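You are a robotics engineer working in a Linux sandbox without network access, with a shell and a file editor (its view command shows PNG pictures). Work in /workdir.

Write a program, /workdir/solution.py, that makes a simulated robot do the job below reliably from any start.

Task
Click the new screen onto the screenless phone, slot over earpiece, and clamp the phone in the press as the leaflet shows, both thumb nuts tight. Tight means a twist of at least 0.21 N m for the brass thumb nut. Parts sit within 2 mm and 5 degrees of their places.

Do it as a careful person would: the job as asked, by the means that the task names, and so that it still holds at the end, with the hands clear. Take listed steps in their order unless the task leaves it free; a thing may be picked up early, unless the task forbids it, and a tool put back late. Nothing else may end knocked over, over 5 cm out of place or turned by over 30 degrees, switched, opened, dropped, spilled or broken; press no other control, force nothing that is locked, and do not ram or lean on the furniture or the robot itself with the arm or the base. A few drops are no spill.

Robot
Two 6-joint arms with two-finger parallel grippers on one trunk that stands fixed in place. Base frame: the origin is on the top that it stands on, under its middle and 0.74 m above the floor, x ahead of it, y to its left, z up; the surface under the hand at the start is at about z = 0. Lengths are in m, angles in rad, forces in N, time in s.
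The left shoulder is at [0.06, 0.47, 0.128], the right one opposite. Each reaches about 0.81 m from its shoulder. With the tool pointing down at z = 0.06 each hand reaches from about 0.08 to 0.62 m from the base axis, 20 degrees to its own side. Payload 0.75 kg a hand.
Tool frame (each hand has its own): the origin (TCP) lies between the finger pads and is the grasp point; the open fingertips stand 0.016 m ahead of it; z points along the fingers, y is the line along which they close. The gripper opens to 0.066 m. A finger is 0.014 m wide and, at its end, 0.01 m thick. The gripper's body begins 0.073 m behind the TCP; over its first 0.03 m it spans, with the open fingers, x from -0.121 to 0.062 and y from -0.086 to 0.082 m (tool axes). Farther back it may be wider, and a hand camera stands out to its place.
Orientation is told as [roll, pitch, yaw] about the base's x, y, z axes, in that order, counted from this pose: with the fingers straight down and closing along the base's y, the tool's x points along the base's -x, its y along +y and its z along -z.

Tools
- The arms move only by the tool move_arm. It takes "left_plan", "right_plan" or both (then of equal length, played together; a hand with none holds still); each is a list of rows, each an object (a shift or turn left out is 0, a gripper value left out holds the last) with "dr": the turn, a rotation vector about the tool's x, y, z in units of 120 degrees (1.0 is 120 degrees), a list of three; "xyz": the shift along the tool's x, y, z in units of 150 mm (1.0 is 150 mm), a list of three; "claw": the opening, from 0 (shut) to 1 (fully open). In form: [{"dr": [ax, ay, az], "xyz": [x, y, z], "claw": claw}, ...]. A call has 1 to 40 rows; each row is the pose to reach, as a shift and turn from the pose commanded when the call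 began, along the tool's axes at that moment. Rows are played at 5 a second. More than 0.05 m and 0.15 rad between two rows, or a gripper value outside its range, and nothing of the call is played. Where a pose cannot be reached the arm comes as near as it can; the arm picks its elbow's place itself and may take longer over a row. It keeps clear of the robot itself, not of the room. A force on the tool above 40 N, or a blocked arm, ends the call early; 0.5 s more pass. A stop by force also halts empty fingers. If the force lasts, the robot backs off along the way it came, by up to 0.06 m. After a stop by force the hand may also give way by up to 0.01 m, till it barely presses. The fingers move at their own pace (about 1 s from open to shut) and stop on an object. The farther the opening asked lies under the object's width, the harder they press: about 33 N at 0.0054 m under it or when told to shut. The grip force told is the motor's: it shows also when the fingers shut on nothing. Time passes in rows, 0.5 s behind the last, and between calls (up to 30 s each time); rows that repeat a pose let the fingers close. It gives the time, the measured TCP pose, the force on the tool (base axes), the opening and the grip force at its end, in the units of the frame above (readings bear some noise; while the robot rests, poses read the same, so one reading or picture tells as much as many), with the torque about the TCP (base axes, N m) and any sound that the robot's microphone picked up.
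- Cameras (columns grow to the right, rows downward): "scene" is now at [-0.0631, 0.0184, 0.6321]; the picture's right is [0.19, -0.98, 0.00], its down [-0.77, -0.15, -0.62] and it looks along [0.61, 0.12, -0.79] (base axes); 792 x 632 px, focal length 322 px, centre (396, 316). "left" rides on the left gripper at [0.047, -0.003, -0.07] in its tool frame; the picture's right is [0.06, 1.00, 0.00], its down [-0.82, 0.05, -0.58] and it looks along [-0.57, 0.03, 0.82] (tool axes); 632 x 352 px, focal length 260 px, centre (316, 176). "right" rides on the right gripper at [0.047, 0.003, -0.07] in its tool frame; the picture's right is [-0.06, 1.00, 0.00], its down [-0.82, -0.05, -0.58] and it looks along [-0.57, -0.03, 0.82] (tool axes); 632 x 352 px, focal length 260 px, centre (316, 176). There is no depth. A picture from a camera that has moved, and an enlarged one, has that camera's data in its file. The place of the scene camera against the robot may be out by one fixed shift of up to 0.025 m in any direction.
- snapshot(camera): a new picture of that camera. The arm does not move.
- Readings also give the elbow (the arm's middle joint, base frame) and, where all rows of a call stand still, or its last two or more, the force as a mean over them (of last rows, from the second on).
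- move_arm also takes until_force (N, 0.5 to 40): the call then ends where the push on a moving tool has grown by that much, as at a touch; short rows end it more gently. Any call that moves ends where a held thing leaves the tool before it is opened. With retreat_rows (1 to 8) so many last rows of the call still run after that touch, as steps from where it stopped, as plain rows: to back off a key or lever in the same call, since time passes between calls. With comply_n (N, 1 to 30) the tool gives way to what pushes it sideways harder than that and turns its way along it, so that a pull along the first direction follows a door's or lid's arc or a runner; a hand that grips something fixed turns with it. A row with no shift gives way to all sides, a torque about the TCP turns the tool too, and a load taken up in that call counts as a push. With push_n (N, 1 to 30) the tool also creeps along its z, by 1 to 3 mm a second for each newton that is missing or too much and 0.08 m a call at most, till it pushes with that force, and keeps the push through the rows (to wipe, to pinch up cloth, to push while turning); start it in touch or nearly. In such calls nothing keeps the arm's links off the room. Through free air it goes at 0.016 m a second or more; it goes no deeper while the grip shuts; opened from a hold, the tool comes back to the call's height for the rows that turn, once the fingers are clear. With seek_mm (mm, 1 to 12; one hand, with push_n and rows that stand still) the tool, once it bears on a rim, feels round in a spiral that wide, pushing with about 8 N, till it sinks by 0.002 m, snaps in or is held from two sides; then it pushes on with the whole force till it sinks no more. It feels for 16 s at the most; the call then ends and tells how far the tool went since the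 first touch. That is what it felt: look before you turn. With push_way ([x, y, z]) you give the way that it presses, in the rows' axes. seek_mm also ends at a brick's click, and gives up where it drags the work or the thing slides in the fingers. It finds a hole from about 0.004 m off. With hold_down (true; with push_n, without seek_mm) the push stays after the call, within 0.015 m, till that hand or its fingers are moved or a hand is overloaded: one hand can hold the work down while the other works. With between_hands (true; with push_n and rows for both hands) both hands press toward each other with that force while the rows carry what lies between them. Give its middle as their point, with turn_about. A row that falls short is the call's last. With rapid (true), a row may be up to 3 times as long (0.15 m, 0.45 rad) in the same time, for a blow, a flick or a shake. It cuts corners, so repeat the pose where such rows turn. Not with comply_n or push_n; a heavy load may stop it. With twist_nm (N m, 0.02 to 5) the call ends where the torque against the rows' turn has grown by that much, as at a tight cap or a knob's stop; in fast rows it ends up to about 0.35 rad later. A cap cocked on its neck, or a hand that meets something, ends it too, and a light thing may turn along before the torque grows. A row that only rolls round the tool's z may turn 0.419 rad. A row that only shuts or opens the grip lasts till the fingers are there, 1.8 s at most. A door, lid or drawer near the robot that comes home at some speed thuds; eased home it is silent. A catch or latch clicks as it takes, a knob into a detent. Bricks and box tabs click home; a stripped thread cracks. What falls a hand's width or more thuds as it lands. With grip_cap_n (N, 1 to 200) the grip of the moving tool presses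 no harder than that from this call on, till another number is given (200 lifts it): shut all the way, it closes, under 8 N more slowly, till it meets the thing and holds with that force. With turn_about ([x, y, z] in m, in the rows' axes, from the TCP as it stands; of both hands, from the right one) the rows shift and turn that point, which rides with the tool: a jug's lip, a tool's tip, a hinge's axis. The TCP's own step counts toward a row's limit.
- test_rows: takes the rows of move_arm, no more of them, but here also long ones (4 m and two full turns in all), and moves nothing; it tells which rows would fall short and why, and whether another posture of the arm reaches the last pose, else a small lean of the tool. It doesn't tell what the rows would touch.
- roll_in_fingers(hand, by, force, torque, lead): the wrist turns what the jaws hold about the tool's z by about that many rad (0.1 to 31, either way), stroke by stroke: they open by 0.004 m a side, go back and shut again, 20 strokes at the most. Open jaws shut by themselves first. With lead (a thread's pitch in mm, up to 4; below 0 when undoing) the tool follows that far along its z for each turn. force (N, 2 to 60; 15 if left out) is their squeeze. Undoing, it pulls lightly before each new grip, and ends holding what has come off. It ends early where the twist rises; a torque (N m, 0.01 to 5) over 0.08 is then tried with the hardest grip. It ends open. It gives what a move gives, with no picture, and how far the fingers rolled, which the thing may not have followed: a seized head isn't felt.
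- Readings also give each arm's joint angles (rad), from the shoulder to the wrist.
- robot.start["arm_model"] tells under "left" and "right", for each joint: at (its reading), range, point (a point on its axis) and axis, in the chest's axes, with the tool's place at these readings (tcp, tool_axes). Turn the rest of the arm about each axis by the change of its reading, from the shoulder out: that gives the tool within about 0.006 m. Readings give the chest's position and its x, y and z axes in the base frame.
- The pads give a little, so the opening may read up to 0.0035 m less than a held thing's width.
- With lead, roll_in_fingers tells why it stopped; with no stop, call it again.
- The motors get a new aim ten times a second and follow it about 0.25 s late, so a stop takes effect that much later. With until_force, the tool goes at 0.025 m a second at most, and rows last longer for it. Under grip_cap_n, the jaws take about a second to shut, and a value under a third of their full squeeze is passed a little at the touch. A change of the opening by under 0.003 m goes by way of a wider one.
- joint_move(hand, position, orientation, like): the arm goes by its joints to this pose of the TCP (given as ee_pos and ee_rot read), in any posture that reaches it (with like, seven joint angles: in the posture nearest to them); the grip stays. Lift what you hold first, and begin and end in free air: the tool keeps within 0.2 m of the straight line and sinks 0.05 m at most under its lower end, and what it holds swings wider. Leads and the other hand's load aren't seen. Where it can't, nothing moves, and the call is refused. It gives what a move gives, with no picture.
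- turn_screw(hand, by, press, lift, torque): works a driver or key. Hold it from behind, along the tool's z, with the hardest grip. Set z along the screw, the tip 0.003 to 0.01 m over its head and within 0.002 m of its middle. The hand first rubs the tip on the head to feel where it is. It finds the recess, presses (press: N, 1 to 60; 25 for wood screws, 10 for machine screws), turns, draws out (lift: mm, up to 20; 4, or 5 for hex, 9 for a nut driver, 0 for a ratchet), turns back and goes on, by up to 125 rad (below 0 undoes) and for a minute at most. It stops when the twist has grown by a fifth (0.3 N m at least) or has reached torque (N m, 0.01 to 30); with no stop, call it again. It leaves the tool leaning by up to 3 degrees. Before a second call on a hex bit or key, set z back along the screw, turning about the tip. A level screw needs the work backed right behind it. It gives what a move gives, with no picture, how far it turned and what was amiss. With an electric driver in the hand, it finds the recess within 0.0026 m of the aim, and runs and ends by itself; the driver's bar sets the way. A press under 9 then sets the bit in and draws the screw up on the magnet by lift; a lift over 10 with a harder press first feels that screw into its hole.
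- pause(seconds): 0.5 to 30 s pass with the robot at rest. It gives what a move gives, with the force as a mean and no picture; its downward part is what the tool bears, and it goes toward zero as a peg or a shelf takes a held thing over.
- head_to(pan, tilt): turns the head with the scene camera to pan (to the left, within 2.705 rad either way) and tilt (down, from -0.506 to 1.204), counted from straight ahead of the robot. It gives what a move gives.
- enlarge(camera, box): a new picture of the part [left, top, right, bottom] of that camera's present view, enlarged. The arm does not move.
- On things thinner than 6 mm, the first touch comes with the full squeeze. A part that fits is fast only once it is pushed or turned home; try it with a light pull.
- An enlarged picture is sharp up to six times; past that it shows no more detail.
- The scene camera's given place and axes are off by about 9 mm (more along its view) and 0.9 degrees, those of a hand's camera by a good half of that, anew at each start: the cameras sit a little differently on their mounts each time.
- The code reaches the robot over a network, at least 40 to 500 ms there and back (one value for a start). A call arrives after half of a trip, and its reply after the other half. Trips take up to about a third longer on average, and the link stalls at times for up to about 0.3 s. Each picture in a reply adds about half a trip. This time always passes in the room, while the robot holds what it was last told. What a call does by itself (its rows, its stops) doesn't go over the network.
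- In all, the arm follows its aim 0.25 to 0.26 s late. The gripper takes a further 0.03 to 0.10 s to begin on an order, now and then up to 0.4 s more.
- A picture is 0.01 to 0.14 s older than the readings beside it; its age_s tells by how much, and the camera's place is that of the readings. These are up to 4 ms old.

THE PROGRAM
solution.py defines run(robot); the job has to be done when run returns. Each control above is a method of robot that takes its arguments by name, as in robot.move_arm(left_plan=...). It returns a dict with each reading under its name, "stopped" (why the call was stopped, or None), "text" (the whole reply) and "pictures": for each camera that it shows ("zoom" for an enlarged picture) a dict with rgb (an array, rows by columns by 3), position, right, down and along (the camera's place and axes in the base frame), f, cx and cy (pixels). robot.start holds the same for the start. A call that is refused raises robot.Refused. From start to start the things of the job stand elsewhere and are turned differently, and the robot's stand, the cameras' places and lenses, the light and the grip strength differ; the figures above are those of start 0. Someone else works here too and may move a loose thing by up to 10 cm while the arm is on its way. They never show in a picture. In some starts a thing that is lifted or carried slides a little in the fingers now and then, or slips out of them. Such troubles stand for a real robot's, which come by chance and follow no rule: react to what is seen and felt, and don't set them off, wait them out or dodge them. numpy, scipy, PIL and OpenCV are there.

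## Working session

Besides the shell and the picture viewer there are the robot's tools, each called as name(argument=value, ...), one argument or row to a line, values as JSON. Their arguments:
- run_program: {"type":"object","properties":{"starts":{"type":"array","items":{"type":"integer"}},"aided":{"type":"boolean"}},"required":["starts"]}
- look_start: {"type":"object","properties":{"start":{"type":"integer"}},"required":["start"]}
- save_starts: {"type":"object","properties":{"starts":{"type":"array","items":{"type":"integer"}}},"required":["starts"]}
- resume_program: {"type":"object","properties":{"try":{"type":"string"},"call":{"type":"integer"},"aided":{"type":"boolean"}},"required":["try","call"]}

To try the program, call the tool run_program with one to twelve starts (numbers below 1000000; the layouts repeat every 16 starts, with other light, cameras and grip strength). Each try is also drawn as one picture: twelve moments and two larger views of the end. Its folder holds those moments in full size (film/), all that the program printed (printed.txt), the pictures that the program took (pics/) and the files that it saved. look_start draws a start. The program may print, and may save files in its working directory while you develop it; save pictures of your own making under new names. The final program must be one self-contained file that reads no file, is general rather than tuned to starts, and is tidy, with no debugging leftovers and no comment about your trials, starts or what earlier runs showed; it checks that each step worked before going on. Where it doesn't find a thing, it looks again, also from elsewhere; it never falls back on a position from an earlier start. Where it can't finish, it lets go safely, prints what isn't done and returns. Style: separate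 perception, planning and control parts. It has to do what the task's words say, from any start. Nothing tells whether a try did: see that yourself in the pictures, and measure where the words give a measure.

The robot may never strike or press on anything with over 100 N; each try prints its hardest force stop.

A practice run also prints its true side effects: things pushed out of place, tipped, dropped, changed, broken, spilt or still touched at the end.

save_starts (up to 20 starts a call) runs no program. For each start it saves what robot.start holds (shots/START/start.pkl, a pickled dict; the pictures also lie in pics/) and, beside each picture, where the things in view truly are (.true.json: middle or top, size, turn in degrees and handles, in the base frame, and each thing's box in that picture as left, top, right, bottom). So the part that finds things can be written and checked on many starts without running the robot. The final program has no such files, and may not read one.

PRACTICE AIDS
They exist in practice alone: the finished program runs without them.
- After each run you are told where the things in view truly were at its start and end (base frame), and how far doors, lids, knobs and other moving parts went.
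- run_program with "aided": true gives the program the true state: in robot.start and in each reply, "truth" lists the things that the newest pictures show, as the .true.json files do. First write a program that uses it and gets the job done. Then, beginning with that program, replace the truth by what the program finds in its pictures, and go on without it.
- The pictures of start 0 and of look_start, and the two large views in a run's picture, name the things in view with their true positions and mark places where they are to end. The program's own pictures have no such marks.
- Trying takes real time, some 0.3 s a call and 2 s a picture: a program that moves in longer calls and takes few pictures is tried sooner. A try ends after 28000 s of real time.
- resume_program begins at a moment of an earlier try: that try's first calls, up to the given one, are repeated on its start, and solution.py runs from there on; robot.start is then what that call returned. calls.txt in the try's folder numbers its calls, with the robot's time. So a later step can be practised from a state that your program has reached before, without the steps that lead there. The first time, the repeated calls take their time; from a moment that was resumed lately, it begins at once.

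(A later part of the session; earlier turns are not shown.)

```bash
cd /workdir && ./build.sh final && cat src/e_control.py
```

```text
2495 solution.py
# =============================================================================
# Control
# =============================================================================

DOWN = np.diag([-1.0, 1.0, -1.0, 1.0])
JOINTS = [0, 1, 3, 4, 5, 6]
WAIST, SHOULDER, FOREARM, PITCH, ROLL = 0, 1, 3, 4, 5
TRAVEL_HEIGHT = 0.115


class Chain:
    """The kinematics of one arm."""

    def __init__(self, start, side):
        model, chest = start['arm_model'][side], np.array(start['chest position'])
        self.at = np.array(model['at'])[JOINTS]
        self.limits = np.array(model['range'])[JOINTS]
        self.points = np.array(model['point'])[JOINTS] + chest
        self.axes = np.array(model['axis'])[JOINTS]
        self.axes /= np.linalg.norm(self.axes, axis=1, keepdims=True)
        self.home = pose(model['tcp'] + chest, Rotation.from_matrix(np.array(model['tool_axes']).T).as_rotvec())
        self.shoulder = self.points[SHOULDER]
        self.clockwise = -np.sign(self.axes[ROLL, 2])
        self.wrist = apply(inv(self.home), self.points[PITCH])

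    def forward(self, q):
        """The tool's pose and its Jacobian, in the tool's axes."""
        T, points, axes = np.eye(4), [], []
        for point, axis, angle in zip(self.points, self.axes, q - self.at):
            points.append(apply(T, point))
            axes.append(T[:3, :3] @ axis)
            turn = pose(turn=axis * angle)
            turn[:3, 3] = point - turn[:3, :3] @ point
            T = T @ turn
        T, axes = T @ self.home, np.array(axes)
        return T, np.vstack([(np.cross(axes, T[:3, 3] - points) @ T[:3, :3]).T, (axes @ T[:3, :3]).T])

    def pose(self, q):
        return self.forward(q)[0]

    def inverse(self, T, q=None):
        q = self.guess(T) if q is None else q.copy()
        for _ in range(30):
            now, J = self.forward(q)
            miss = between(now, T)
            if norm(miss) < 1e-6:
                break
            step = np.linalg.solve(J.T @ J + 1e-5 * np.eye(6), J.T @ miss)
            q += step * min(1, 0.4 / np.abs(step).max())
        return q

    def guess(self, T):
        """The start posture, with the waist and the roll turned toward a pose."""
        (x0, y0), (x1, y1) = (self.points[PITCH] - self.shoulder)[:2], (apply(T, self.wrist) - self.shoulder)[:2]
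        swing = wrap(np.arctan2(y1, x1) - np.arctan2(y0, x0))
        q = self.at.copy()
        q[WAIST] += swing * np.sign(self.axes[WAIST, 2])
        q[ROLL] = wrap(q[ROLL] - self.clockwise * (yaw_of(T) - yaw_of(self.home) - swing))
        return q

    def stretch(self, T):
        """The distance from the shoulder to the wrist with the tool at a pose."""
        return norm(apply(T, self.wrist) - self.shoulder)

    def radius(self, q):
        return norm((self.pose(q)[:3, 3] - self.shoulder)[:2])


class HandError:
    """Learns how the true hand differs from its reading: by joint offsets, a shift, and a local rest."""

    OFFSETS = np.array([0.012, 0.012, 0.012, 0.025, 0.025, 0.04])
    LOCAL, OLD, NEW = spread(2, 2, 0.7, 0.7), spread(1.5, 1.5, 0.6, 0.6), spread(0.02, 0.02, 0.01, 0.01)

    def __init__(self, chain):
        self.chain = chain
        self.places, self.errors, self.weights = [], [], None

    def describe(self, q):
        T, J = self.chain.forward(q)
        return q, np.c_[J * self.OFFSETS, np.vstack([T[:3, :3].T * 5 * MM, np.zeros((3, 3))])]

    def covariance(self, a, b):
        return a[1] @ b[1].T + np.exp(-(norm(a[0] - b[0]) / 0.5) ** 2) * np.diag(self.LOCAL ** 2)

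    def learn(self, q, error):
        older = [k for k, place in enumerate(self.places) if norm(place[0] - q) > 0.06][-25:]
        self.places = [self.places[k] for k in older] + [self.describe(q)]
        self.errors = [self.errors[k] for k in older] + [error]
        K = np.block([[self.covariance(a, b) for b in self.places] for a in self.places])
        noise = np.concatenate([self.OLD] * len(older) + [self.NEW])
        self.weights = np.linalg.solve(K + np.diag(noise ** 2), np.concatenate(self.errors))

    def at(self, q):
        if not self.places:
            return np.zeros(6)
        here = self.describe(q)
        return np.hstack([self.covariance(here, place) for place in self.places]) @ self.weights


class Arm:
    """Moves one soft arm so that its true hand comes to the pose asked for.

    The joints sag, stick and then jump. Each aim therefore leads its joint by
    the friction, and fine moves are repeated until the readings are right.
    """

    JUMP, BIAS = 0.002, np.array([3, 6, 6, 5, 5, 4]) * 1e-3
    PUSHING = 18.0

    def __init__(self, robot, side, sounds):
        self.robot, self.side, self.sounds = robot, side, sounds
        self.chain = Chain(robot.start, side)
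        self.error = HandError(self.chain)
        self.hand = Body('hand', gripper_shape())
        self.blades = [Body('blade', blade_shape(k), parent=self.hand) for k in (-1, 1)]
        self.bulk = [self.hand] + self.blades
        self.q = np.array(robot.start[side + '_joint angles'])[JOINTS]
        self.reply = None
        self.read(robot.start)
        self.aim, self.bias, self.load = self.q.copy(), np.zeros(6), 0.0
        self.camera = Body('camera', parent=self.hand)
        self.camera.put(camera_pose(robot.start['pictures'][side]))
        self.mount = self.camera.local
        self.finger_views = []
        self.calibrate_camera(View(robot.start['pictures'][side], self.camera))
        self.parked = False

    # ----- readings -----

    def read(self, reply):
        if reply is not self.reply:
            self.sounds += re.findall('[a-z]+', reply.get('heard') or '')
        self.reply = reply
        turn = Rotation.from_euler('xyz', reply[self.side + '_ee_rot']).as_rotvec()
        self.q = self.chain.inverse(pose(reply[self.side + '_ee_pos'], turn) @ DOWN,
                                    np.array(reply[self.side + '_joint angles'])[JOINTS])
        self.gap = reply[self.side + '_finger_gap']
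        self.hand.local = self.true_pose(self.q)
        for k, blade in zip((-1, 1), self.blades):
            blade.local = pose((0, k * self.gap / 2, 0))

    def true_pose(self, q):
        return moved(self.chain.pose(q), self.error.at(q))

    def joints_for(self, T, near=None):
        q = self.chain.inverse(T, near)
        for _ in range(3):
            q = self.chain.inverse(T @ inv(moved(np.eye(4), self.error.at(q))), q)
        return q

    def learn(self):
        """Take the hand's present, measured pose as true."""
        self.error.learn(self.q, between(self.chain.pose(self.q), self.hand.world))

    def picture(self):
        return View(self.robot.snapshot(camera=self.side)['pictures'][self.side], self.camera)

    def calibrate_camera(self, view):
        """Find how the camera sits on the hand, from the fingers that it sees."""
        fingers = [Body('finger', finger_shape(k), blade.local, self.hand) for k, blade in zip((-1, 1), self.blades)]
        self.finger_views += [(view, finger) for finger in fingers]
        self.camera.local = self.mount
        Fit(self.finger_views, {self.camera: spread(4.5, 5, 0.35, 0.35)}, []).search((4, 2, 1)).refine()

    # ----- moves -----

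    def sag(self, q):
        T = self.chain.pose(q)
        outward = (T[:3, 3] - self.chain.shoulder)[:2]
        lean = T[:2, 2] @ outward / norm(outward)
        shoulder = (42 + 6.5 * self.load) * norm(outward) - 2.5
        return np.array([0, shoulder, 8.5 + 0.8 * self.load, 0, 8 * lean, 0]) * 1e-3 + self.bias

    def friction(self, q):
        return np.array([2.3, 3.5 + 23 * self.chain.radius(q), 7.5, 3.5, 4, 4]) * 1e-3

    def command(self, control, **arguments):
        try:
            self.read(control(**arguments))
        except self.robot.Refused as refusal:
            raise Trouble('the %s arm refused a move (%s)' % (self.side, refusal))

    def play(self, aims, claw=None, **options):
        """Send joint aims as rows. Tells whether they all ran; a stop is a trouble unless the options ask for one."""
        self.parked = False
        for k in range(0, len(aims), 40):
            origin, rows = self.chain.pose(self.aim), []
            for aim in aims[k:k + 40]:
                step = between(origin, self.chain.pose(aim))
                rows.append({'xyz': (step[:3] / 0.15).tolist(), 'dr': (step[3:] / (120 * DEG)).tolist()})
            if claw is not None:
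                rows[0]['claw'] = claw
            self.command(self.robot.move_arm, **{self.side + '_plan': rows}, **options)
            self.aim = aim
            stop = self.reply['stopped'] or ('out of reach' in self.reply['text'] and 'out of reach')
            if stop:
                self.rest()
                demand(options, 'the %s arm was %s' % (self.side, stop.split(';')[0]))
                return False
        return True

    def move_by_joints(self, aim):
        """Set the aim outright. Rows only shift it."""
        T = self.chain.pose(aim)
        self.command(self.robot.joint_move, hand=self.side, position=T[:3, 3].tolist(),
                     orientation=Rotation.from_matrix((T @ DOWN)[:3, :3]).as_euler('xyz').tolist(),
                     like=list(self.reply[self.side + '_joint angles']))
        self.aim = aim

    def rest(self):
        """After a stop, whose place is not told: aim so that the arm stays where it is."""
        self.aim = self.q.copy()
        self.move_by_joints(self.q - self.sag(self.q))

    def spaced(self, aims, stride):
        """The aims with others between them, so that no row is too long."""
        out, last = [], self.aim
        for aim in aims:
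            step = between(self.chain.pose(last), self.chain.pose(aim))
            count = int(max(norm(step[:3]) / stride, norm(step[3:]) / 0.12, np.abs(aim - last).max() / 0.12)) + 1
            out += [last + (aim - last) * (k + 1) / count for k in range(count)]
            last = aim
        return out

    def follow(self, way, stride, claw=None, rest=True, **options):
        """Go along joint readings. At the end the aim lets the joints rest, unless they are to push on."""
        aims, anchor, sense = [], self.q, np.zeros(6)
        for q in way:
            moves = np.abs(q - anchor) > 0.0012
            sense, anchor = np.where(moves, np.sign(q - anchor), sense), np.where(moves, q, anchor)
            aims.append(q - self.sag(q) + sense * self.friction(q))
        last = way[-1] - self.sag(way[-1]) if rest else aims[-1]
        low, high = (self.chain.limits + (0.02, -0.02)).T
        self.play(np.clip(self.spaced(aims, stride) + [aims[-1], last], low, high), claw, **options)

    def line(self, start, target, stride):
        """Joint readings along the straight way from a posture to a pose."""
        origin, way = self.true_pose(start), [start]
        step = between(origin, target)
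        count = int(max(norm(step[:3]) / stride, norm(step[3:]) / 0.1)) + 1
        for k in range(count):
            way.append(self.joints_for(moved(origin, step * (k + 1) / count), way[-1]))
        return way[1:]

    def go(self, *targets, stride=14 * MM, **options):
        """Go straight to each pose in turn."""
        way = [self.q]
        for target in targets:
            way += self.line(way[-1], target, stride)
        self.follow(way[1:], 30 * MM, **options)

    def travel(self, *targets, claw=None, lack=lambda T: TRAVEL_HEIGHT - T[2, 3]):
        """Up, over the poses, clear of the mast and down to the last. lack(pose) tells how far the way must rise."""
        def lifted(T):
            return raised(T, max(lack(T), 0))

        up = self.line(self.q, lifted(self.hand.world), 10 * MM)
        tops = [self.joints_for(lifted(T)) for T in targets]
        across = [up[-1]]
        for goal in [self.clear_of_mast(q) for q in across + tops] + tops[-1:]:
            across += list(np.linspace(across[-1], goal, int(np.abs(goal - across[-1]).max() / 0.02) + 2)[1:])
        across = [self.joints_for(lifted(self.true_pose(q)), q) for q in self.thinned(across)]
        self.follow(self.thinned([self.q] + up) + across + self.line(tops[-1], targets[-1], 20 * MM), 45 * MM, claw)

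    def thinned(self, way):
        """The way after its first posture, with as few rows as a calm pace allows."""
        out = [way[0]]
        for q, after in zip(way[1:], way[2:]):
            step = between(self.chain.pose(out[-1]), self.chain.pose(after))
            if norm(step[:3]) > 32 * MM or norm(step[3:]) > 0.115:
                out.append(q)
        return out[1:] + [way[-1]]

    def clear_of_mast(self, q):
        q = q.copy()
        while norm(self.chain.pose(q)[:2, 3]) < 0.21:
            q[WAIST] -= 0.02
        return q

    def park(self):
        """Go out of the way, to where the arm hides nothing."""
        if not self.parked:
            place = pose((0.3, self.chain.shoulder[1], 0.22)) @ DOWN
            if self.hand.world[2, 3] < 0.2:
                self.travel(place)
            self.move_by_joints(self.chain.inverse(place))
            self.parked = True

    def nudge(self, miss):
        """Lessen miss(q), a vector in m, with the joints that promise most for their jumps."""
        now = miss(self.q)
        J = np.array([miss(self.q + 1e-3 * unit) - now for unit in np.eye(6)]).T / 1e-3
        options = []
        for chosen in list(product((False, True), repeat=6))[1:]:
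            step, part = np.zeros(6), J[:, chosen]
            step[list(chosen)] = -np.linalg.solve(part.T @ part + 4e-4 * np.eye(sum(chosen)), part.T @ now)
            if np.all(np.abs(step[list(chosen)]) > 0.0013):
                options.append((norm(now + J @ step) ** 2 + norm(part * self.JUMP) ** 2, step))
        if options:
            step = min(options, key=FIRST)[1]
            goal = self.q + step
            self.follow([goal], 30 * MM)
            left_over = (step != 0) * np.clip(self.q - goal, -0.005, 0.005)
            self.bias = np.clip(self.bias + 0.2 * left_over, -self.BIAS, self.BIAS)

    def settle(self, miss, good, tries):
        """Nudge until good(miss) holds, but do not keep pushing on something."""
        for _ in range(tries):
            if good(miss(self.q)) or norm(self.reply[self.side + '_force']) > self.PUSHING:
                return
            self.nudge(miss)

    def by_shoulder(self, q, height):
        """The posture that lies higher by the shoulder's turn alone."""
        return q - np.eye(6)[SHOULDER] * height / self.chain.radius(q)

    def sink(self, depth, **options):
        """Go down by the shoulder alone, while the other joints stick where they are."""
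        self.follow([self.by_shoulder(self.q, -depth * k) for k in (0.3, 0.65, 1)], 30 * MM, **options)

    def ease(self, force):
        """Take the aim back until the hand presses with no more than about this force."""
        share, resting = force / max(norm(self.reply[self.side + '_force']), force), self.q - self.sag(self.q)
        if share < 0.8:
            self.play([resting + share * (self.aim - resting)])

    def wipe(self, shift, force):
        """Press down on what is just below, and keep pressing along a level shift."""
        way = self.line(self.q, shifted(self.hand.world, shift), max(3.5 * MM, norm(shift) / 26))
        down = -self.chain.pose(self.aim)[2, :3]
        self.follow([self.q] * 9 + way, 30 * MM, push_n=force, push_way=down.tolist())
        self.rest()

    @property
    def wound(self):
        """How far the wrist is rolled from its middle, clockwise from above."""
        return self.chain.clockwise * self.q[ROLL]

    @property
    def roll_lag(self):
        """How far the wrist's roll trails its aim, clockwise from above."""
        return self.chain.clockwise * self.aim[ROLL] - self.wound

    def roll_to(self, angle, gap=None, **options):
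        """Turn the hand about its own axis, after opening to a gap if one is given. Tells whether it got there."""
        turn = np.eye(6)[ROLL] * (self.chain.clockwise * angle - self.aim[ROLL])
        aims = list(np.linspace(self.aim, self.aim + turn, int(norm(turn) / 0.4) + 2))
        return self.play(aims if gap else aims[1:], gap and gap / FULL_GAP, **options)

    def grip(self, gap):
        """Open to a gap, or shut with 0."""
        self.play([self.aim], claw=min(gap / FULL_GAP, 1.0))
```

```bash
cd /workdir && cat src/f_plan.py
```

```text
# =============================================================================
# Planning
# =============================================================================

Move = namedtuple('Move', 'cost arm source grasp goal scrapes', defaults=[False])

# Of each part in the press: how high its underside lies when it is seated and when it enters its guide,
# and how high the things under the fingertips stand. Then how far the fingertips should reach below its
# underside for a firm hold, how closely it must be lined up, and its weight (N).
Handling = namedtuple('Handling', 'seat entry ledge depth play weight')
HANDLING = {name: Handling(*np.array(sizes) * MM, weight) for name, sizes, weight in [
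    ('mould', (14.0, 61.0, 14.0, 3.0, 1.0), 1.0), ('phone', (22.0, 26.0, 14.0, 4.5, 0.85), 0.8),
    ('screen', (28.5, 29.5, 28.7, 6.5, 0.6), 0.2), ('pad', (29.5, 61.0, 29.5, 3.5, 1.0), 1.1),
    ('plate', (37.5, 61.0, 37.5, 2.5, 1.0), 3.0), ('nut', (55.0, 61.0, 47.5, -2.0, 0.9), 0.7)]}
PLATE_TOP = 47.5 * MM
LONGEST_STRETCH, TABLE_FRONT = 0.59, 0.53
TIP_CORNERS = FINGER_TIP + np.array([[-4.8, 0, 0], [4.8, 0, 0]]) * MM
FINGER_PAD = FINGER_TIP - (0, 0, 4 * MM)


def opening_for(part):
    return min(part.shape.width + 14 * MM, FULL_GAP)


def tool_over(yaw, lean, height, centre=FINGER_TIP):
    """The tool's pose with a point of it over the origin, and with the fingertips at a height."""
    turn = flat(0, 0, 0, yaw) @ DOWN @ pose(turn=(0, lean, 0))
    return shifted(turn, (*-apply(turn, centre)[:2], height - apply(turn, TIP_CORNERS)[:, 2].min()))


def grasp_pose(part, yaw, lean, along, depth):
    """The tool's pose in a part's axes. A nut is held on the wrist's own axis."""
    return shifted(tool_over(yaw, lean, -depth, FINGER_TIP * (part.shape.symmetry > 0, 1, 1)), (along, 0, 0))


def is_upset(part):
    """Whether this is a nut that lies on its rim or on its back."""
    return not part.shape.symmetry and tilt_of(part.world) > 45 * DEG


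def is_slab(part):
    """Whether a part goes over both studs."""
    return part.shape.length > 2 * STUD_X


def alike(part, T):
    """All poses in which a part lies just as it does at T."""
    return [T @ flat(0, 0, 0, yaw) for yaw in np.arange(0, 2 * np.pi - 0.01, part.shape.symmetry or 15 * DEG)]


def cloud(shape, spacing=7 * MM):
    """Points all over a shape's solids."""
    points = []
    for corners in shape.corners:
        for k, a in enumerate(corners):
            points += [np.linspace(a, b, int(norm(a - b) / spacing) + 2) for b in corners[:k]]
    return np.unique((np.vstack(points) / (3 * MM)).round(), axis=0) * 3 * MM


def finger_sweep(part, margin):
    """Points on the fingers all along their way from open to shut on a part, in the tool's axes."""
    back, front = TIP_CORNERS[:, 0]
    return np.array([(x, k * (gap / 2 + y), FINGER_TIP[2] - h)
                     for gap in np.linspace(part.shape.width, opening_for(part), 3) for k in (-1, 1)
                     for h in np.array([0, 8, 16, 28, 40]) * MM for y in (0.1 * h, 2.8 * MM + 0.45 * h + margin)
                     for x in np.linspace(back - 0.35 * h - margin, front + 0.22 * h + margin, 4)])


class Planner:
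    """Chooses the arm and the grasp that take a part from where it is to where it belongs."""

    LEANS = np.array([0, 5, -5, 10, -10, 15, -15, 20, -20, 25, -25, 30, -30]) * DEG
    TIPS = np.array([(32, -52), (-46, 36), (25, -40), (-30, 32), (12, -45), (-15, 36), (0, -50), (0, 0)]) * DEG

    def __init__(self, bench, arms):
        self.bench, self.arms = bench, arms
        self.body_points = cloud(gripper_shape())
        self.nut_holder = [Body('hand', gripper_shape())]
        self.nut_holder += [Body('blade', blade_shape(k), pose((0, k * 15 * MM, 0))) for k in (-1, 1)]

    def reach_cost(self, arm, T):
        stretch = arm.chain.stretch(raised(T, max(TRAVEL_HEIGHT - T[2, 3], 0)))
        roll = abs(arm.chain.guess(T)[ROLL])
        if stretch > LONGEST_STRETCH or roll > 2.8:
            return np.inf
        near_leaflet = apply(T, self.body_points[::20])[:, 0].max() - 0.5
        return 80 * max(stretch - 0.56, 0) + 0.3 * roll + 30 * max(near_leaflet, 0)

    @staticmethod
    def joints_allow(arm, T):
        for target in (T, raised(T, max(TRAVEL_HEIGHT - T[2, 3], 0))):
            q = arm.chain.inverse(target)
            inside = np.all((q > arm.chain.limits[:, 0] + 0.08) & (q < arm.chain.limits[:, 1] - 0.08))
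            if not inside or q[PITCH] < 0.3 or norm(between(arm.chain.pose(q), target)) > 1e-4:
                return False
        return True

    def crowding(self, part, T):
        """The cost of the gripper's body coming near the robot, or near the things other than a part."""
        points = apply(T, self.body_points)
        room, from_robot = self.bench.room(points, [part]), self.bench.fixtures[0].distance(points)
        return max(6 - room / MM, 0) ** 2 / 5 + max(22 - from_robot / MM, 0) / 2 if room > 0 else np.inf

    def goal_cost(self, arm, part, goal, grasp):
        """The cost of holding a part at a goal: by reach and, for a nut, by hiding it from the scene camera."""
        cost = self.reach_cost(arm, goal @ grasp)
        if cost < np.inf and not part.shape.symmetry:
            eye = apply(inv(goal @ grasp), self.bench.scene.world[:3, 3])
            shown = np.sum(~hidden(apply(inv(grasp), part.shape.edges[:88, :3]), eye, self.nut_holder))
            cost += 0.5 * ramp(shown, 30, 10)
        return cost

    def moves(self, part, goals):
        """The possible moves with the firmest hold, the cheapest first, as far as reach can tell."""
        found = []
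        alongs = [0, 12, -12] if is_slab(part) else [0, 15, -15, 30, -30] if part.shape.symmetry else [0]
        sources = alike(part, part.world)
        yaws = (0, np.pi) if part.shape.symmetry > np.pi else (0,)
        for arm, yaw, lean, along in product(self.arms, yaws, self.LEANS, alongs):
            grasp = grasp_pose(part, yaw, lean, along * MM, HANDLING[part.name].depth)
            starts = sorted((self.reach_cost(arm, T @ grasp), k) for k, T in enumerate(sources))[:12]
            if starts[0][0] < np.inf:
                ends = sorted((self.goal_cost(arm, part, T, grasp), k) for k, T in enumerate(goals))[:2]
                awkward = 0.08 * abs(lean) / DEG + 0.06 * abs(along)
                found += [Move(awkward + a + b, arm, sources[k], grasp, goals[j]) for a, k in starts for b, j in ends]
        return sorted((move for move in found if move.cost < np.inf), key=lambda move: move.cost)

    def rise_for(self, part, points):
        """How far points must rise to be above all things but a part."""
        return (self.bench.ground(points, [part]) - points[:, 2]).max()

    def fitted(self, part, move, sweeps):
        """The move with the fingertips no deeper than the ground allows. It is void if too little is held then."""
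        start = move.source @ move.grasp
        rise, wide_rise = (self.rise_for(part, apply(start, sweep)) / move.source[2, 2] for sweep in sweeps)
        if part.shape.top + HANDLING[part.name].depth - rise < min(0.7 * part.shape.top, 4.5 * MM):
            return move._replace(cost=np.inf)
        cost = move.cost + 0.1 * (max(rise, 0) + max(wide_rise, 0)) / MM
        return move._replace(grasp=raised(move.grasp, max(rise, 0)), cost=cost, scrapes=rise > -1.2 * MM)

    def best(self, part, goals, avoid=()):
        """The best move that the joints allow and that leaves room for the fingers and the gripper, or None."""
        best, sweeps = Move(np.inf, *[None] * 4), [finger_sweep(part, margin * MM) for margin in (1.5, 6)]
        for move in self.moves(part, goals)[:400]:
            if move.cost >= best.cost:
                break
            move = self.fitted(part, move, sweeps)
            start, end = move.source @ move.grasp, move.goal @ move.grasp
            if move.cost < best.cost and self.joints_allow(move.arm, start) and self.joints_allow(move.arm, end):
                cost = move.cost + self.crowding(part, start) + self.crowding(part, end)
                cost += 1.5 * sum(norm(between(start, tried) * (1, 1, 1, 0.05, 0.05, 0.05)) < 6 * MM for tried in avoid)
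                if cost < best.cost:
                    best = move._replace(cost=cost)
        return best if best.cost < np.inf else None

    def ways_out(self, part, without):
        """Level shifts, the shortest first, that take a part past everything to flat ground with room to grip it."""
        sole, lengths = apply(part.world, part.shape.sole(1.5 * MM)), np.arange(1, 41) * 5 * MM
        strips = [(x * MM, k * (part.shape.width / 2 + y * MM), 0)
                  for x, y, k in product((-20, 0, 20), (10, 20), (-1, 1))]
        berth = apply(level_over(part, 0), np.vstack([part.shape.sole(-4 * MM), strips]))
        highest = np.maximum(sole[:, 2], self.bench.ground(sole, without)) + 1 * MM
        found = []
        for angle in yaw_of(part.world) + np.arange(24) * 15 * DEG:
            shifts = lengths[:, None] * (np.cos(angle), np.sin(angle), 0)
            swept = [(points + shifts[:, None]).reshape(-1, 3) for points in (sole, berth)]
            under, round_about = (self.bench.ground(points, without).reshape(len(shifts), -1) for points in swept)
            on_table = berth[:, 0].max() + shifts[:, 0] < TABLE_FRONT
            passes = np.logical_and.accumulate((under <= highest).all(axis=1) & on_table)
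            ends = (np.ptp(round_about, axis=1) < 0.5 * MM) & (round_about.max(axis=1) < 5 * MM) & (lengths > 18 * MM)
            found += list(shifts[passes & ends][:1])
        return sorted(found, key=norm)

    def drag(self, part, goals):
        """The arm, the tool's pose and the shift that drag a part free, pushing no nut aside if possible. Or None."""
        lying = part.local
        starts = self.approaches(flat(*apply(lying, (0, 0, part.shape.top)), yaw_of(lying)))
        for without in ([part], [part] + [nut for nut in self.bench.nuts if nut not in self.bench.stack]):
            options = []
            for shift in self.ways_out(part, without)[:10]:
                hands = [(arm, T) for arm, T in starts if self.reach_cost(arm, shifted(T, shift)) < np.inf
                         and self.joints_allow(arm, shifted(T, shift))]
                if hands and len(options) < 4:
                    part.local = shifted(level_over(part, 3 * MM), shift)
                    move = self.best(part, goals)
                    part.local = lying
                    options.append((25 * norm(shift) + (8 if move is None else move.cost), *hands[0], shift))
            if options:
                return min(options, key=FIRST)[1:]
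        return None

    def bare_spots(self, shape, side):
        """Level poses on the bare table within reach of both arms, those toward a side (y) first."""
        spots = [flat(x, y, 0, yaw) for x in np.arange(0.12, 0.25, 0.02) for y in np.arange(-0.2, 0.21, 0.04)
                 for yaw in ((np.pi / 2, np.pi / 3, 2 * np.pi / 3) if shape.symmetry else (0,))]
        return sorted((T for T in spots if self.bench.is_bare(T, shape)), key=lambda T: norm(T[:2, 3] - (0.17, side)))

    def relay(self, part, goals):
        """A move to a bare spot from which the other arm can go on, or None."""
        moves = (self.best(part, alike(part, spot)) for spot in self.bare_spots(part.shape, 0.3 * goals[0][1, 3])[:4])
        return next((move for move in moves if move is not None), None)

    def cost_at(self, arm, part, T):
        """The cost of a far leaning tool's pose by reach, by room and by how awkward it is for the wrist."""
        cost = self.reach_cost(arm, T)
        if cost == np.inf or not self.joints_allow(arm, T):
            return np.inf
        q = arm.chain.inverse(T)
        return cost + self.crowding(part, T) + 2 * max(abs(q[FOREARM]) - 0.9, 0) + 3 * max(0.8 - q[PITCH], 0)

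    def tipping(self, nut):
        """A move that leans the hand over to tip a nut from its back to its rim, or from there upright. Or None."""
        axis, middle = nut.world[:3, 2], apply(nut.world, WHEEL_MIDDLE)
        yaws = np.arctan2(axis[1], axis[0]) + np.arange(12) * 30 * DEG
        sweeps, options = [finger_sweep(nut, margin * MM) for margin in (1.5, 5)], []
        for yaw, (first, then) in product(yaws, self.TIPS):
            start = shifted(tool_over(yaw, first, middle[2] - 5 * MM, FINGER_PAD), middle * (1, 1, 0))
            rise, wide_rise = (self.rise_for(nut, apply(start, sweep)) for sweep in sweeps)
            grasp = inv(nut.world) @ raised(start, max(rise + 2 * MM, 0))
            left = tilt_of(tool_over(0, then, 0) @ inv(grasp))
            if abs(start[:3, 1] @ axis) < 0.2 and rise < 2.5 * MM:
                cost = 0.03 * max(left / DEG - 20, 0) + 6 * (left > 62 * DEG) + 6 * (left > 106 * DEG)
                cost += 0.1 * max(wide_rise, 0) / MM
                options += [(cost + self.cost_at(arm, nut, nut.world @ grasp), arm, grasp, then) for arm in self.arms]
        best, spots = Move(np.inf, *[None] * 4), self.bare_spots(nut.shape, middle[1])[:36:2]
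        for cost, arm, grasp, lean in sorted(options, key=FIRST)[:8]:
            for spot, yaw in product(spots if cost < best.cost else (), yaws):
                goal = spot @ tool_over(yaw, lean, 0, FINGER_PAD) @ inv(grasp)
                goal = raised(goal, -nut.shape.lowest(goal))
                again = shifted(tool_over(yaw, 0, 10 * MM), spot[:3, 3])
                total = cost + self.reach_cost(arm, again) + 3 * norm(spot[:2, 3] - middle[:2])
                if total < best.cost:
                    total += self.cost_at(arm, nut, goal @ grasp)
                    best = min(best, Move(total, arm, nut.world, grasp, goal), key=lambda move: move.cost)
        return best if best.cost < np.inf else None

    def approaches(self, spot, centre=FINGER_TIP):
        """Arms and tool poses with the fingertips at a level pose, the easiest first."""
        options = []
        for arm, yaw, lean in product(self.arms, np.arange(0, 360, 30) * DEG, self.LEANS):
            T = spot @ tool_over(yaw, lean, 0, centre)
            options.append((self.reach_cost(arm, T) + 0.08 * abs(lean) / DEG + 1.2 * abs(np.sin(yaw)), arm, T))
        options = sorted((option for option in options if option[0] < np.inf), key=FIRST)[:16]
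        options = [(cost + self.crowding(None, T), arm, T) for cost, arm, T in options if self.joints_allow(arm, T)]
        return [option[1:] for option in sorted(options, key=FIRST) if option[0] < np.inf]

    def staging(self, arm, part, entry):
        """Poses that take a held part over open ground to beside the press, where a fall does the least harm."""
        x, y, _ = (part.world - self.bench.press.world)[:3, 3]
        beyond = x > 0 and abs(y) < 0.1 + part.shape.length / 2
        for beside in ([85 * MM, 45 * MM] if beyond else []) + [max(-85 * MM, 0.2 - entry[0, 3])]:
            stage = shifted(entry, (beside, 0, 0))
            corner = shifted(stage, (0, np.clip((part.world - entry)[1, 3], -0.19, 0.19), 0))
            way = [T for T in (corner, stage) if self.reach_cost(arm, T @ inv(part.local)) < np.inf]
            if way and way[-1] is stage:
                return way
        return [stage]

    def studs_in(self, part):
        """The holes of a slab in which a stud stands, in the slab's axes, each with its stud's top."""
        ends = [(k * STUD_X, 0, 0) for k in (-1, 1)] if is_slab(part) else []
        studs = [apply(raised(self.bench.press.world, STUD_TOP), end) for end in ends]
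        offsets = [(hole, stud, apply(part.world, hole) - stud) for hole, stud in product(ends, studs)]
        return [(hole, stud) for hole, stud, off in offsets if norm(off[:2]) < 5 * MM and off[2] < -2.5 * MM]

    def up_the_studs(self, part, height):
        """A level pose for a slab on the studs: centred on them, and higher than its higher end."""
        level = level_over(part, part.world[2, 3] + STUD_X * abs(part.world[2, 0]) + height)
        misses = [(stud - apply(level, hole)) * (1, 1, 0) for hole, stud in self.studs_in(part)]
        return shifted(level, np.mean(misses, axis=0))

    def touch(self, part, x, y):
        """The arm and the tool's pose with which shut fingers press on a point of a part's top."""
        options = self.approaches(flat(*apply(part.world, (x, y, part.shape.top)), yaw_of(part.world)))
        demand(options, 'the %s is out of reach' % part.name)
        return options[0]

    def lookouts(self, x, y):
        """Arms and tool poses, from two sides at most, from which a hand's camera looks down on a spot."""
        options = self.approaches(flat(x, y, 0.15, 0), centre=(-0.05, 0, 0.16))
        return options[:1] + [option for option in options if option[1][:3, 0] @ options[0][1][:3, 0] < 0.6][:1]

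    def turner(self, nut):
        """The arm that reaches a nut best with an upright hand, and that hand's pose in mid-stroke."""
        T = flat(*nut.world[:2, 3], PLATE_TOP, 0) @ grasp_pose(nut, 0, 0, 0, -9.5 * MM)
        arm = min(self.arms, key=lambda arm: arm.chain.stretch(T))
        return arm, T @ pose(turn=(0, 0, -arm.chain.clockwise * arm.chain.guess(T)[ROLL]))
```

```bash
cd /workdir && sed -n 1,360p src/g_job.py
```

```text
# =============================================================================
# The job
# =============================================================================

def offset_from(seat, part):
    """How a part lies against the nearest of the poses that are as good as its seat."""
    return min((between(T, part.world) for T in alike(part, seat)), key=lambda off: abs(off[5]))


def is_near(part, seat):
    off = offset_from(seat, part)
    return norm(off[:2]) < 10 * MM and norm(off[3:]) < 15 * DEG


def sits(part, seat):
    off = offset_from(seat, part)
    if not part.shape.symmetry:
        return norm(off[:2]) < 1.6 * MM and -10 * MM < off[2] < 2 * MM and norm(off[3:5]) < 8 * DEG
    level = norm(off[3:5] * (0.6 if is_slab(part) else 1, 1)) < 2 * DEG
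    straight = abs(off[5]) < (1.2 if part.name == 'screen' else 3) * DEG
    return norm(off[:2]) < 1.6 * MM and -3.5 * MM < off[2] < 2 * MM and level and straight


class Handler:
    """Picks parts up and puts them down, with one arm at a time."""

    ATTEMPTS = 16
    CARRY_HEIGHT = 48 * MM
    SPOTS = [(0.3, 0.3), (0.3, -0.3), (0.14, 0.2), (0.14, -0.2), (0.44, 0.16), (0.44, -0.16), (0.24, 0.0),
             (0.44, 0.44), (0.44, -0.44), (0.0, 0.24), (0.0, -0.24)]

    def __init__(self, arms, bench, planner, clicked):
        self.arms, self.bench, self.planner, self.clicked = arms, bench, planner, clicked
        self.origins = {}

    def make_room_for(self, arm):
        for other in self.arms:
            if other is not arm:
                other.park()

    def locate(self, part):
        """Find a part anew: with the arms out of the way, else from above its last place, else all over the bench."""
        bench = self.bench
        self.make_room_for(None)
        bench.new_overview()
        if bench.find(part, fallen=True):
            return
        for x, y in [part.world[:2, 3]] + self.SPOTS:
            for arm, place in self.planner.lookouts(x, y):
                self.make_room_for(arm)
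                arm.travel(place, claw=1.0)
                if bench.find(part, arm.picture(), (x - 0.13, x + 0.13, y - 0.13, y + 0.13), fallen=True):
                    return
        raise Trouble('the %s is not to be seen' % part.name)

    # ----- picking up -----

    def look_at_loose(self, arm, part, wide):
        demand(self.bench.sight_part(arm, part, wide), 'the %s is not where it was' % part.name)

    def pick(self, part, move):
        arm = move.arm
        part.local = move.source
        over = (22 * MM if is_upset(part) else part.shape.top - apply(move.grasp, TIP_CORNERS)[:, 2].min()) + 7 * MM
        across = (part.world @ move.grasp)[:3, 1]
        along = np.cross(across, (0, 0, 1)) / np.hypot(*across[:2])
        up = np.cross(along, across)

        def target(height):
            return shifted(part.world @ move.grasp, height * up)

        def bring_to(height, sideways, upward, tries):
            scales = np.array([along * (0.3 if part.shape.symmetry else 1), across, up * sideways / upward])

            def miss(q):
                T = arm.true_pose(q)
                turn = between(target(0), T)[3:]
                return np.r_[scales @ apply(T - target(height), FINGER_TIP), turn * (0.11, 0.04, 0.04)]
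            arm.settle(miss, lambda m: np.abs(m).max() < sideways, tries)

        self.make_room_for(arm)
        arm.travel(raised(target(0), (38 if is_upset(part) else 60) * MM), claw=opening_for(part) / FULL_GAP)
        self.look_at_loose(arm, part, wide=True)
        arm.go(target(over))
        self.look_at_loose(arm, part, wide=False)
        bring_to(over, max((opening_for(part) - part.shape.width) / 2 - 2.2 * MM, 1.3 * MM) / 1.5, 4 * MM, 5)
        last = 1.5 * MM * move.scrapes
        arm.go(target(last), stride=5 * MM)
        demand((arm.hand.world - target(last))[2, 3] < 4.5 * MM, 'the fingers find no room beside the %s' % part.name)
        bring_to(last, 1.8 * MM, (1.5 if move.scrapes else 1) * MM, 3)
        if move.scrapes:
            arm.sink((arm.hand.world - target(0))[2, 3] + 2 * MM, rest=False)
            arm.ease(8)
        arm.grip(0)
        demand(self.holds(arm, part), 'the fingers missed the %s' % part.name)
        part.attach(arm.hand)
        arm.load = HANDLING[part.name].weight
        if self.planner.studs_in(part):
            self.draw_off(arm, part)

    def draw_off(self, arm, part):
        """Lift a slab off the studs: level and in short steps, so that it does not bind."""
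        for _ in range(8):
            self.look_at_held(arm, part, wide=True)
            if not self.planner.studs_in(part):
                return
            arm.go(self.planner.up_the_studs(part, 10 * MM) @ inv(part.local), stride=4 * MM)
            arm.follow([arm.q], 30 * MM)
        raise Trouble('the %s binds on the studs' % part.name)

    @staticmethod
    def holds(arm, part):
        return -5 * MM < arm.gap - part.shape.width < 2 * MM

    @staticmethod
    def overhang(part):
        """How far the fingertips reach below a held part."""
        return -apply(inv(part.local), TIP_CORNERS)[:, 2].min()

    def carry(self, arm, part, *places):
        """Take a held part by way of poses: low over the bench, and above the studs."""
        points = np.vstack([apply(part.local, cloud(part.shape, 15 * MM)), FINGER_TIP, *arm.hand.shape.corners])

        def lack(T):
            x, y, z = apply(inv(self.bench.press.world) @ T, points).T
            away = np.hypot(np.maximum(np.abs(x) - STUD_X, 0), y)
            return (np.clip(STUD_TOP + 50 * MM - away, self.CARRY_HEIGHT, STUD_TOP + 14 * MM) - z).max()

        arm.travel(*(place @ inv(part.local) for place in places), lack=lack)

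    # ----- putting down -----

    def look_at_held(self, arm, part, wide=False):
        demand(self.holds(arm, part), 'the %s slipped' % part.name)
        demand(self.bench.sight_stack(arm, part, wide), 'the %s is not to be seen in the hand' % part.name)

    def look_at_placed(self, arm, part, wide=False):
        demand(self.bench.sight_stack(arm, part, wide), 'the %s is not to be seen in the press' % part.name)

    def bring_over(self, arm, part, entry):
        """Bring a held part over its place in the press. The grip is checked before the part passes the studs."""
        def hand(height, beside=0.0):
            return shifted(entry(), (beside, 0, height)) @ inv(part.local)

        if norm(between(entry(), part.world) * (1, 1, 0, 0.05, 0.05, 0.05)) < 15 * MM:
            arm.go(raised(arm.hand.world, max(entry()[2, 3] - part.world[2, 3], 0) + 8 * MM))
        else:
            self.carry(arm, part, *self.planner.staging(arm, part, raised(entry(), max(55 * MM - entry()[2, 3], 0))))
            demand(self.holds(arm, part) and self.bench.sight_held(arm, part), 'the %s slipped' % part.name)
            arm.go(hand(14 * MM, (part.world - entry())[0, 3]), hand(14 * MM))
        self.look_at_held(arm, part, wide=True)
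        arm.go(hand(4 * MM))

    def line_up(self, arm, part, entry):
        """Hold the part a little above its entry, so that sinking by the shoulder brings it there."""
        ends = np.array([[-0.42, 0, 0], [0.42, 0, 0]]) * part.shape.length * (part.shape.symmetry > 0)

        def miss(q):
            held = arm.true_pose(q) @ part.local
            above = held[2, 3] - entry()[2, 3]
            off = apply(arm.true_pose(arm.by_shoulder(q, -above)) @ part.local, ends) - apply(entry(), ends)
            return np.r_[off[:, :2].ravel(), 0.3 * (above - 4 * MM), 0.03 * held[:2, 2]]

        def within(share):
            return lambda m: max(norm(m[:2]), norm(m[2:4]), *np.abs(m[4:])) < share * HANDLING[part.name].play

        for lap in range(4):
            if lap and np.abs(miss(arm.q)[5:]).max() > HANDLING[part.name].play:
                arm.go(raised(entry(), 4 * MM) @ inv(part.local))
            arm.settle(miss, within(1.0 if lap else 1.3), 6)
            self.look_at_held(arm, part)
            if within(1.15 + 0.1 * lap)(miss(arm.q)):
                return
        demand(within(2)(miss(arm.q)), 'the %s does not line up' % part.name)

    def enter(self, arm, part, entry, end):
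        """Start a held part into its guide, if it has one, toward the pose end(). After a miss, aim against it."""
        ends, lead = [[-0.42 * part.shape.length, 0, 0], [0.42 * part.shape.length, 0, 0]], np.zeros(3)
        guided = (entry() - end())[2, 3] > 3 * MM
        for attempt in range(4):
            self.line_up(arm, part, lambda: shifted(entry(), lead))
            misses = []
            for most in (12 * MM, 5 * MM) if guided else (12 * MM,):
                arm.sink(min(part.world[2, 3] - end()[2, 3] + 0.5 * MM, most))
                if guided:
                    self.look_at_held(arm, part, wide=bool(misses))
                misses.append((part.world - entry())[:3, 3] * (1, 1, 0))
                if is_slab(part) and tilt_of(part.world) > 3.5 * DEG:
                    break
                if guided and apply(part.world, ends)[:, 2].max() < entry()[2, 3] - 1.5 * MM:
                    return
            if not guided and norm(misses[0]) < (1.2 + 0.3 * attempt ** 2) * MM:
                return
            lead = np.clip(lead - (0.6 if guided else 0.3) * misses[0], -1 * MM, 1 * MM)
            arm.go(shifted(entry(), lead + (0, 0, 4 * MM)) @ inv(part.local))
        raise Trouble('the %s does not go in' % part.name)

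    def slide_down(self, arm, part, end):
        """Lower a part along its guide. Where it binds, set it straight and go on."""
        def miss(q):
            off = between(end(), arm.true_pose(q) @ part.local)
            return np.r_[off[:2], 0.05 * off[3:]]

        for attempt in range(4):
            if part.world[2, 3] < end()[2, 3] + 2.5 * MM:
                return
            if attempt:
                arm.follow([arm.q], 30 * MM)
                self.look_at_held(arm, part)
                arm.settle(miss, lambda m: np.abs(m).max() < 0.6 * MM, 3)
            arm.go(raised(end(), -0.5 * MM) @ inv(part.local), stride=6 * MM)

    @staticmethod
    def let_go(arm, part):
        part.attach(None)
        arm.grip(arm.gap + 7 * MM)
        arm.load = 0.0
        arm.go(raised(arm.hand.world, 35 * MM))

    def place(self, arm, part, seat):
        """Put a held part in the press, as far down as the fingertips can follow it."""
        sizes = HANDLING[part.name]

        def no_lower_than(height):
            return raised(seat(), max(height, sizes.ledge + 1 * MM + self.overhang(part)) - sizes.seat)

        entry, end = partial(no_lower_than, sizes.entry), partial(no_lower_than, sizes.seat)
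        self.bring_over(arm, part, entry)
        self.enter(arm, part, entry, end)
        self.slide_down(arm, part, end)
        self.let_go(arm, part)
        part.local = raised(part.local, max(sizes.seat - part.world[2, 3], -10 * MM))
        self.look_at_placed(arm, part)

    def set_down(self, arm, part, place):
        """Lay a held part on the bench."""
        place = raised(place, max(-apply(place @ inv(part.local), TIP_CORNERS)[:, 2].min(), -2 * MM))
        self.carry(arm, part, raised(place, 15 * MM))
        arm.go(place @ inv(part.local), stride=4 * MM)
        self.let_go(arm, part)

    def back_out(self, part, source):
        """After a trouble: put the part back if it is still held and off the studs, and leave the hands empty."""
        for arm in self.arms:
            if part.rides_on(arm.hand) and arm.gap > 10 * MM and not self.planner.studs_in(part):
                try:
                    self.set_down(arm, part, source)
                except Trouble as trouble:
                    print('While putting the %s back: %s.' % (part.name, trouble))
        self.bench.forget(part)
        self.open_hands(part)

    def open_hands(self, part):
        for arm in self.arms:
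            arm.load = 0.0
            if not arm.parked:
                arm.grip(max(opening_for(part), arm.gap))

    # ----- pressing -----

    def hover(self, part, arm, T):
        """Bring shut fingers just over the pose T, in which they touch a part in the press."""
        self.make_room_for(arm)
        arm.travel(raised(T, 15 * MM), claw=0.0)
        self.look_at_placed(arm, part)
        arm.go(raised(T, 3 * MM))
        arm.settle(lambda q: (arm.true_pose(q) - T)[:2, 3], lambda m: norm(m) < 3 * MM, 2)

    def press_on(self, part, along, done):
        """Press on a part in the press with shut fingers, and then harder unless done() holds."""
        arm, T = self.planner.touch(part, along, 0)
        self.hover(part, arm, T)
        for depth in (10 * MM, 13 * MM):
            arm.sink(depth, rest=False)
            if done():
                break
        arm.go(raised(T, 30 * MM))
        self.look_at_placed(arm, part)

    def press_home(self, part, seat):
        """Press on the higher end of a slab that hangs on the studs."""
        for gently in (True, False):
            if sits(part, seat) or norm((part.world - seat)[:2, 3]) > 3 * MM or part.world[2, 3] > STUD_TOP - 5 * MM:
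                return
            self.press_on(part, 45 * MM * np.clip(part.world[2, 0] / (2 * DEG), -1, 1), lambda: gently)

    def slide(self, screen, seat):
        """Slide the screen toward its seat with shut fingers: by its middle, or by an end if it is turned."""
        turned = abs(between(seat, screen.world)[5]) > 0.8 * DEG
        spots = np.array([(x * MM, 0, screen.shape.top) for x in ((-42, 42) if turned else (0,))])
        shifts = (apply(seat, spots) - apply(screen.world, spots)) * (1, 1, 0)
        k = np.linalg.norm(shifts, axis=1).argmax()
        arm, T = self.planner.touch(screen, spots[k, 0], 0)
        self.hover(screen, arm, T)
        arm.wipe(shifts[k] * (1 + 3 * MM / max(norm(shifts[k]), 1 * MM)), 2.7)
        arm.go(raised(arm.hand.world, 30 * MM))
        screen.local = shifted(screen.local, shifts[k] / len(spots))
        self.look_at_placed(arm, screen, wide=True)

    def slide_home(self, screen, seat):
        """Slide a screen that lies a little off on the phone to its place."""
        for _ in range(5):
            on_phone = is_near(screen, seat) and abs((screen.world - seat)[2, 3]) < 4 * MM
            if self.clicked() or sits(screen, seat) or not on_phone:
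                return
            self.slide(screen, seat)

    def see_home(self, part, seat):
        """Help a part that is nearly in its place. Tells whether it sits then."""
        if is_slab(part):
            self.press_home(part, seat)
        elif part is self.bench.screen:
            self.slide_home(part, seat)
        return sits(part, seat) or (part is self.bench.screen and self.clicked())

    # ----- parts that have gone astray -----

    def inspect(self, part, seat):
        """Take a close look at a part that has been found anew."""
        arm, T = self.planner.touch(part, 0, 0)
        self.make_room_for(arm)
        arm.travel(raised(T, 40 * MM), claw=opening_for(part) / FULL_GAP)
        seen = self.bench.sight_fallen(arm, part)
        demand(seen or not is_near(part, seat), 'the %s is not to be seen in the press' % part.name)

    def drag(self, part, arm, T, shift):
        """Drag a part by pressing on its middle with shut fingers."""
        self.make_room_for(arm)
        arm.travel(raised(T, 25 * MM), claw=0.0)
        arm.go(raised(T, 3 * MM + 10 * MM * tilt_of(part.world)))
        arm.wipe(shift * (1 + 12 * MM / norm(shift)), 2.5 + HANDLING[part.name].weight)
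        arm.go(raised(arm.hand.world, 30 * MM))

    # ----- whole moves -----

    def put_aside(self, part, move):
        demand(move is not None, 'the %s is out of reach' % part.name)
        self.pick(part, move)
        self.set_down(move.arm, part, move.goal)

    def attempt(self, part, seat, missed):
        """One try at bringing a part to its seat, or into a state from which it gets there. Tells whether it sits."""
        goals = alike(part, seat())
        move = None if is_upset(part) else self.planner.best(part, goals, avoid=missed)
        hard = move is None or len(missed) >= (1 if tilt_of(part.world) > 2 * DEG else 2)
        stuck = hard and part.shape.symmetry and not self.lies_well(part, move)
        drag = self.planner.drag(part, goals) if stuck else None
        if drag is not None:
            missed.clear()
            self.drag(part, *drag)
        elif move is not None:
            missed.append(move.source @ move.grasp)
            self.pick(part, move)
            missed.clear()
            turn = inv(seat()) @ move.goal
            self.place(move.arm, part, lambda: seat() @ turn)
            return self.see_home(part, seat())
        else:
            self.put_aside(part, self.planner.tipping(part) if is_upset(part) else self.planner.relay(part, goals))
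        self.bench.forget(part)
```

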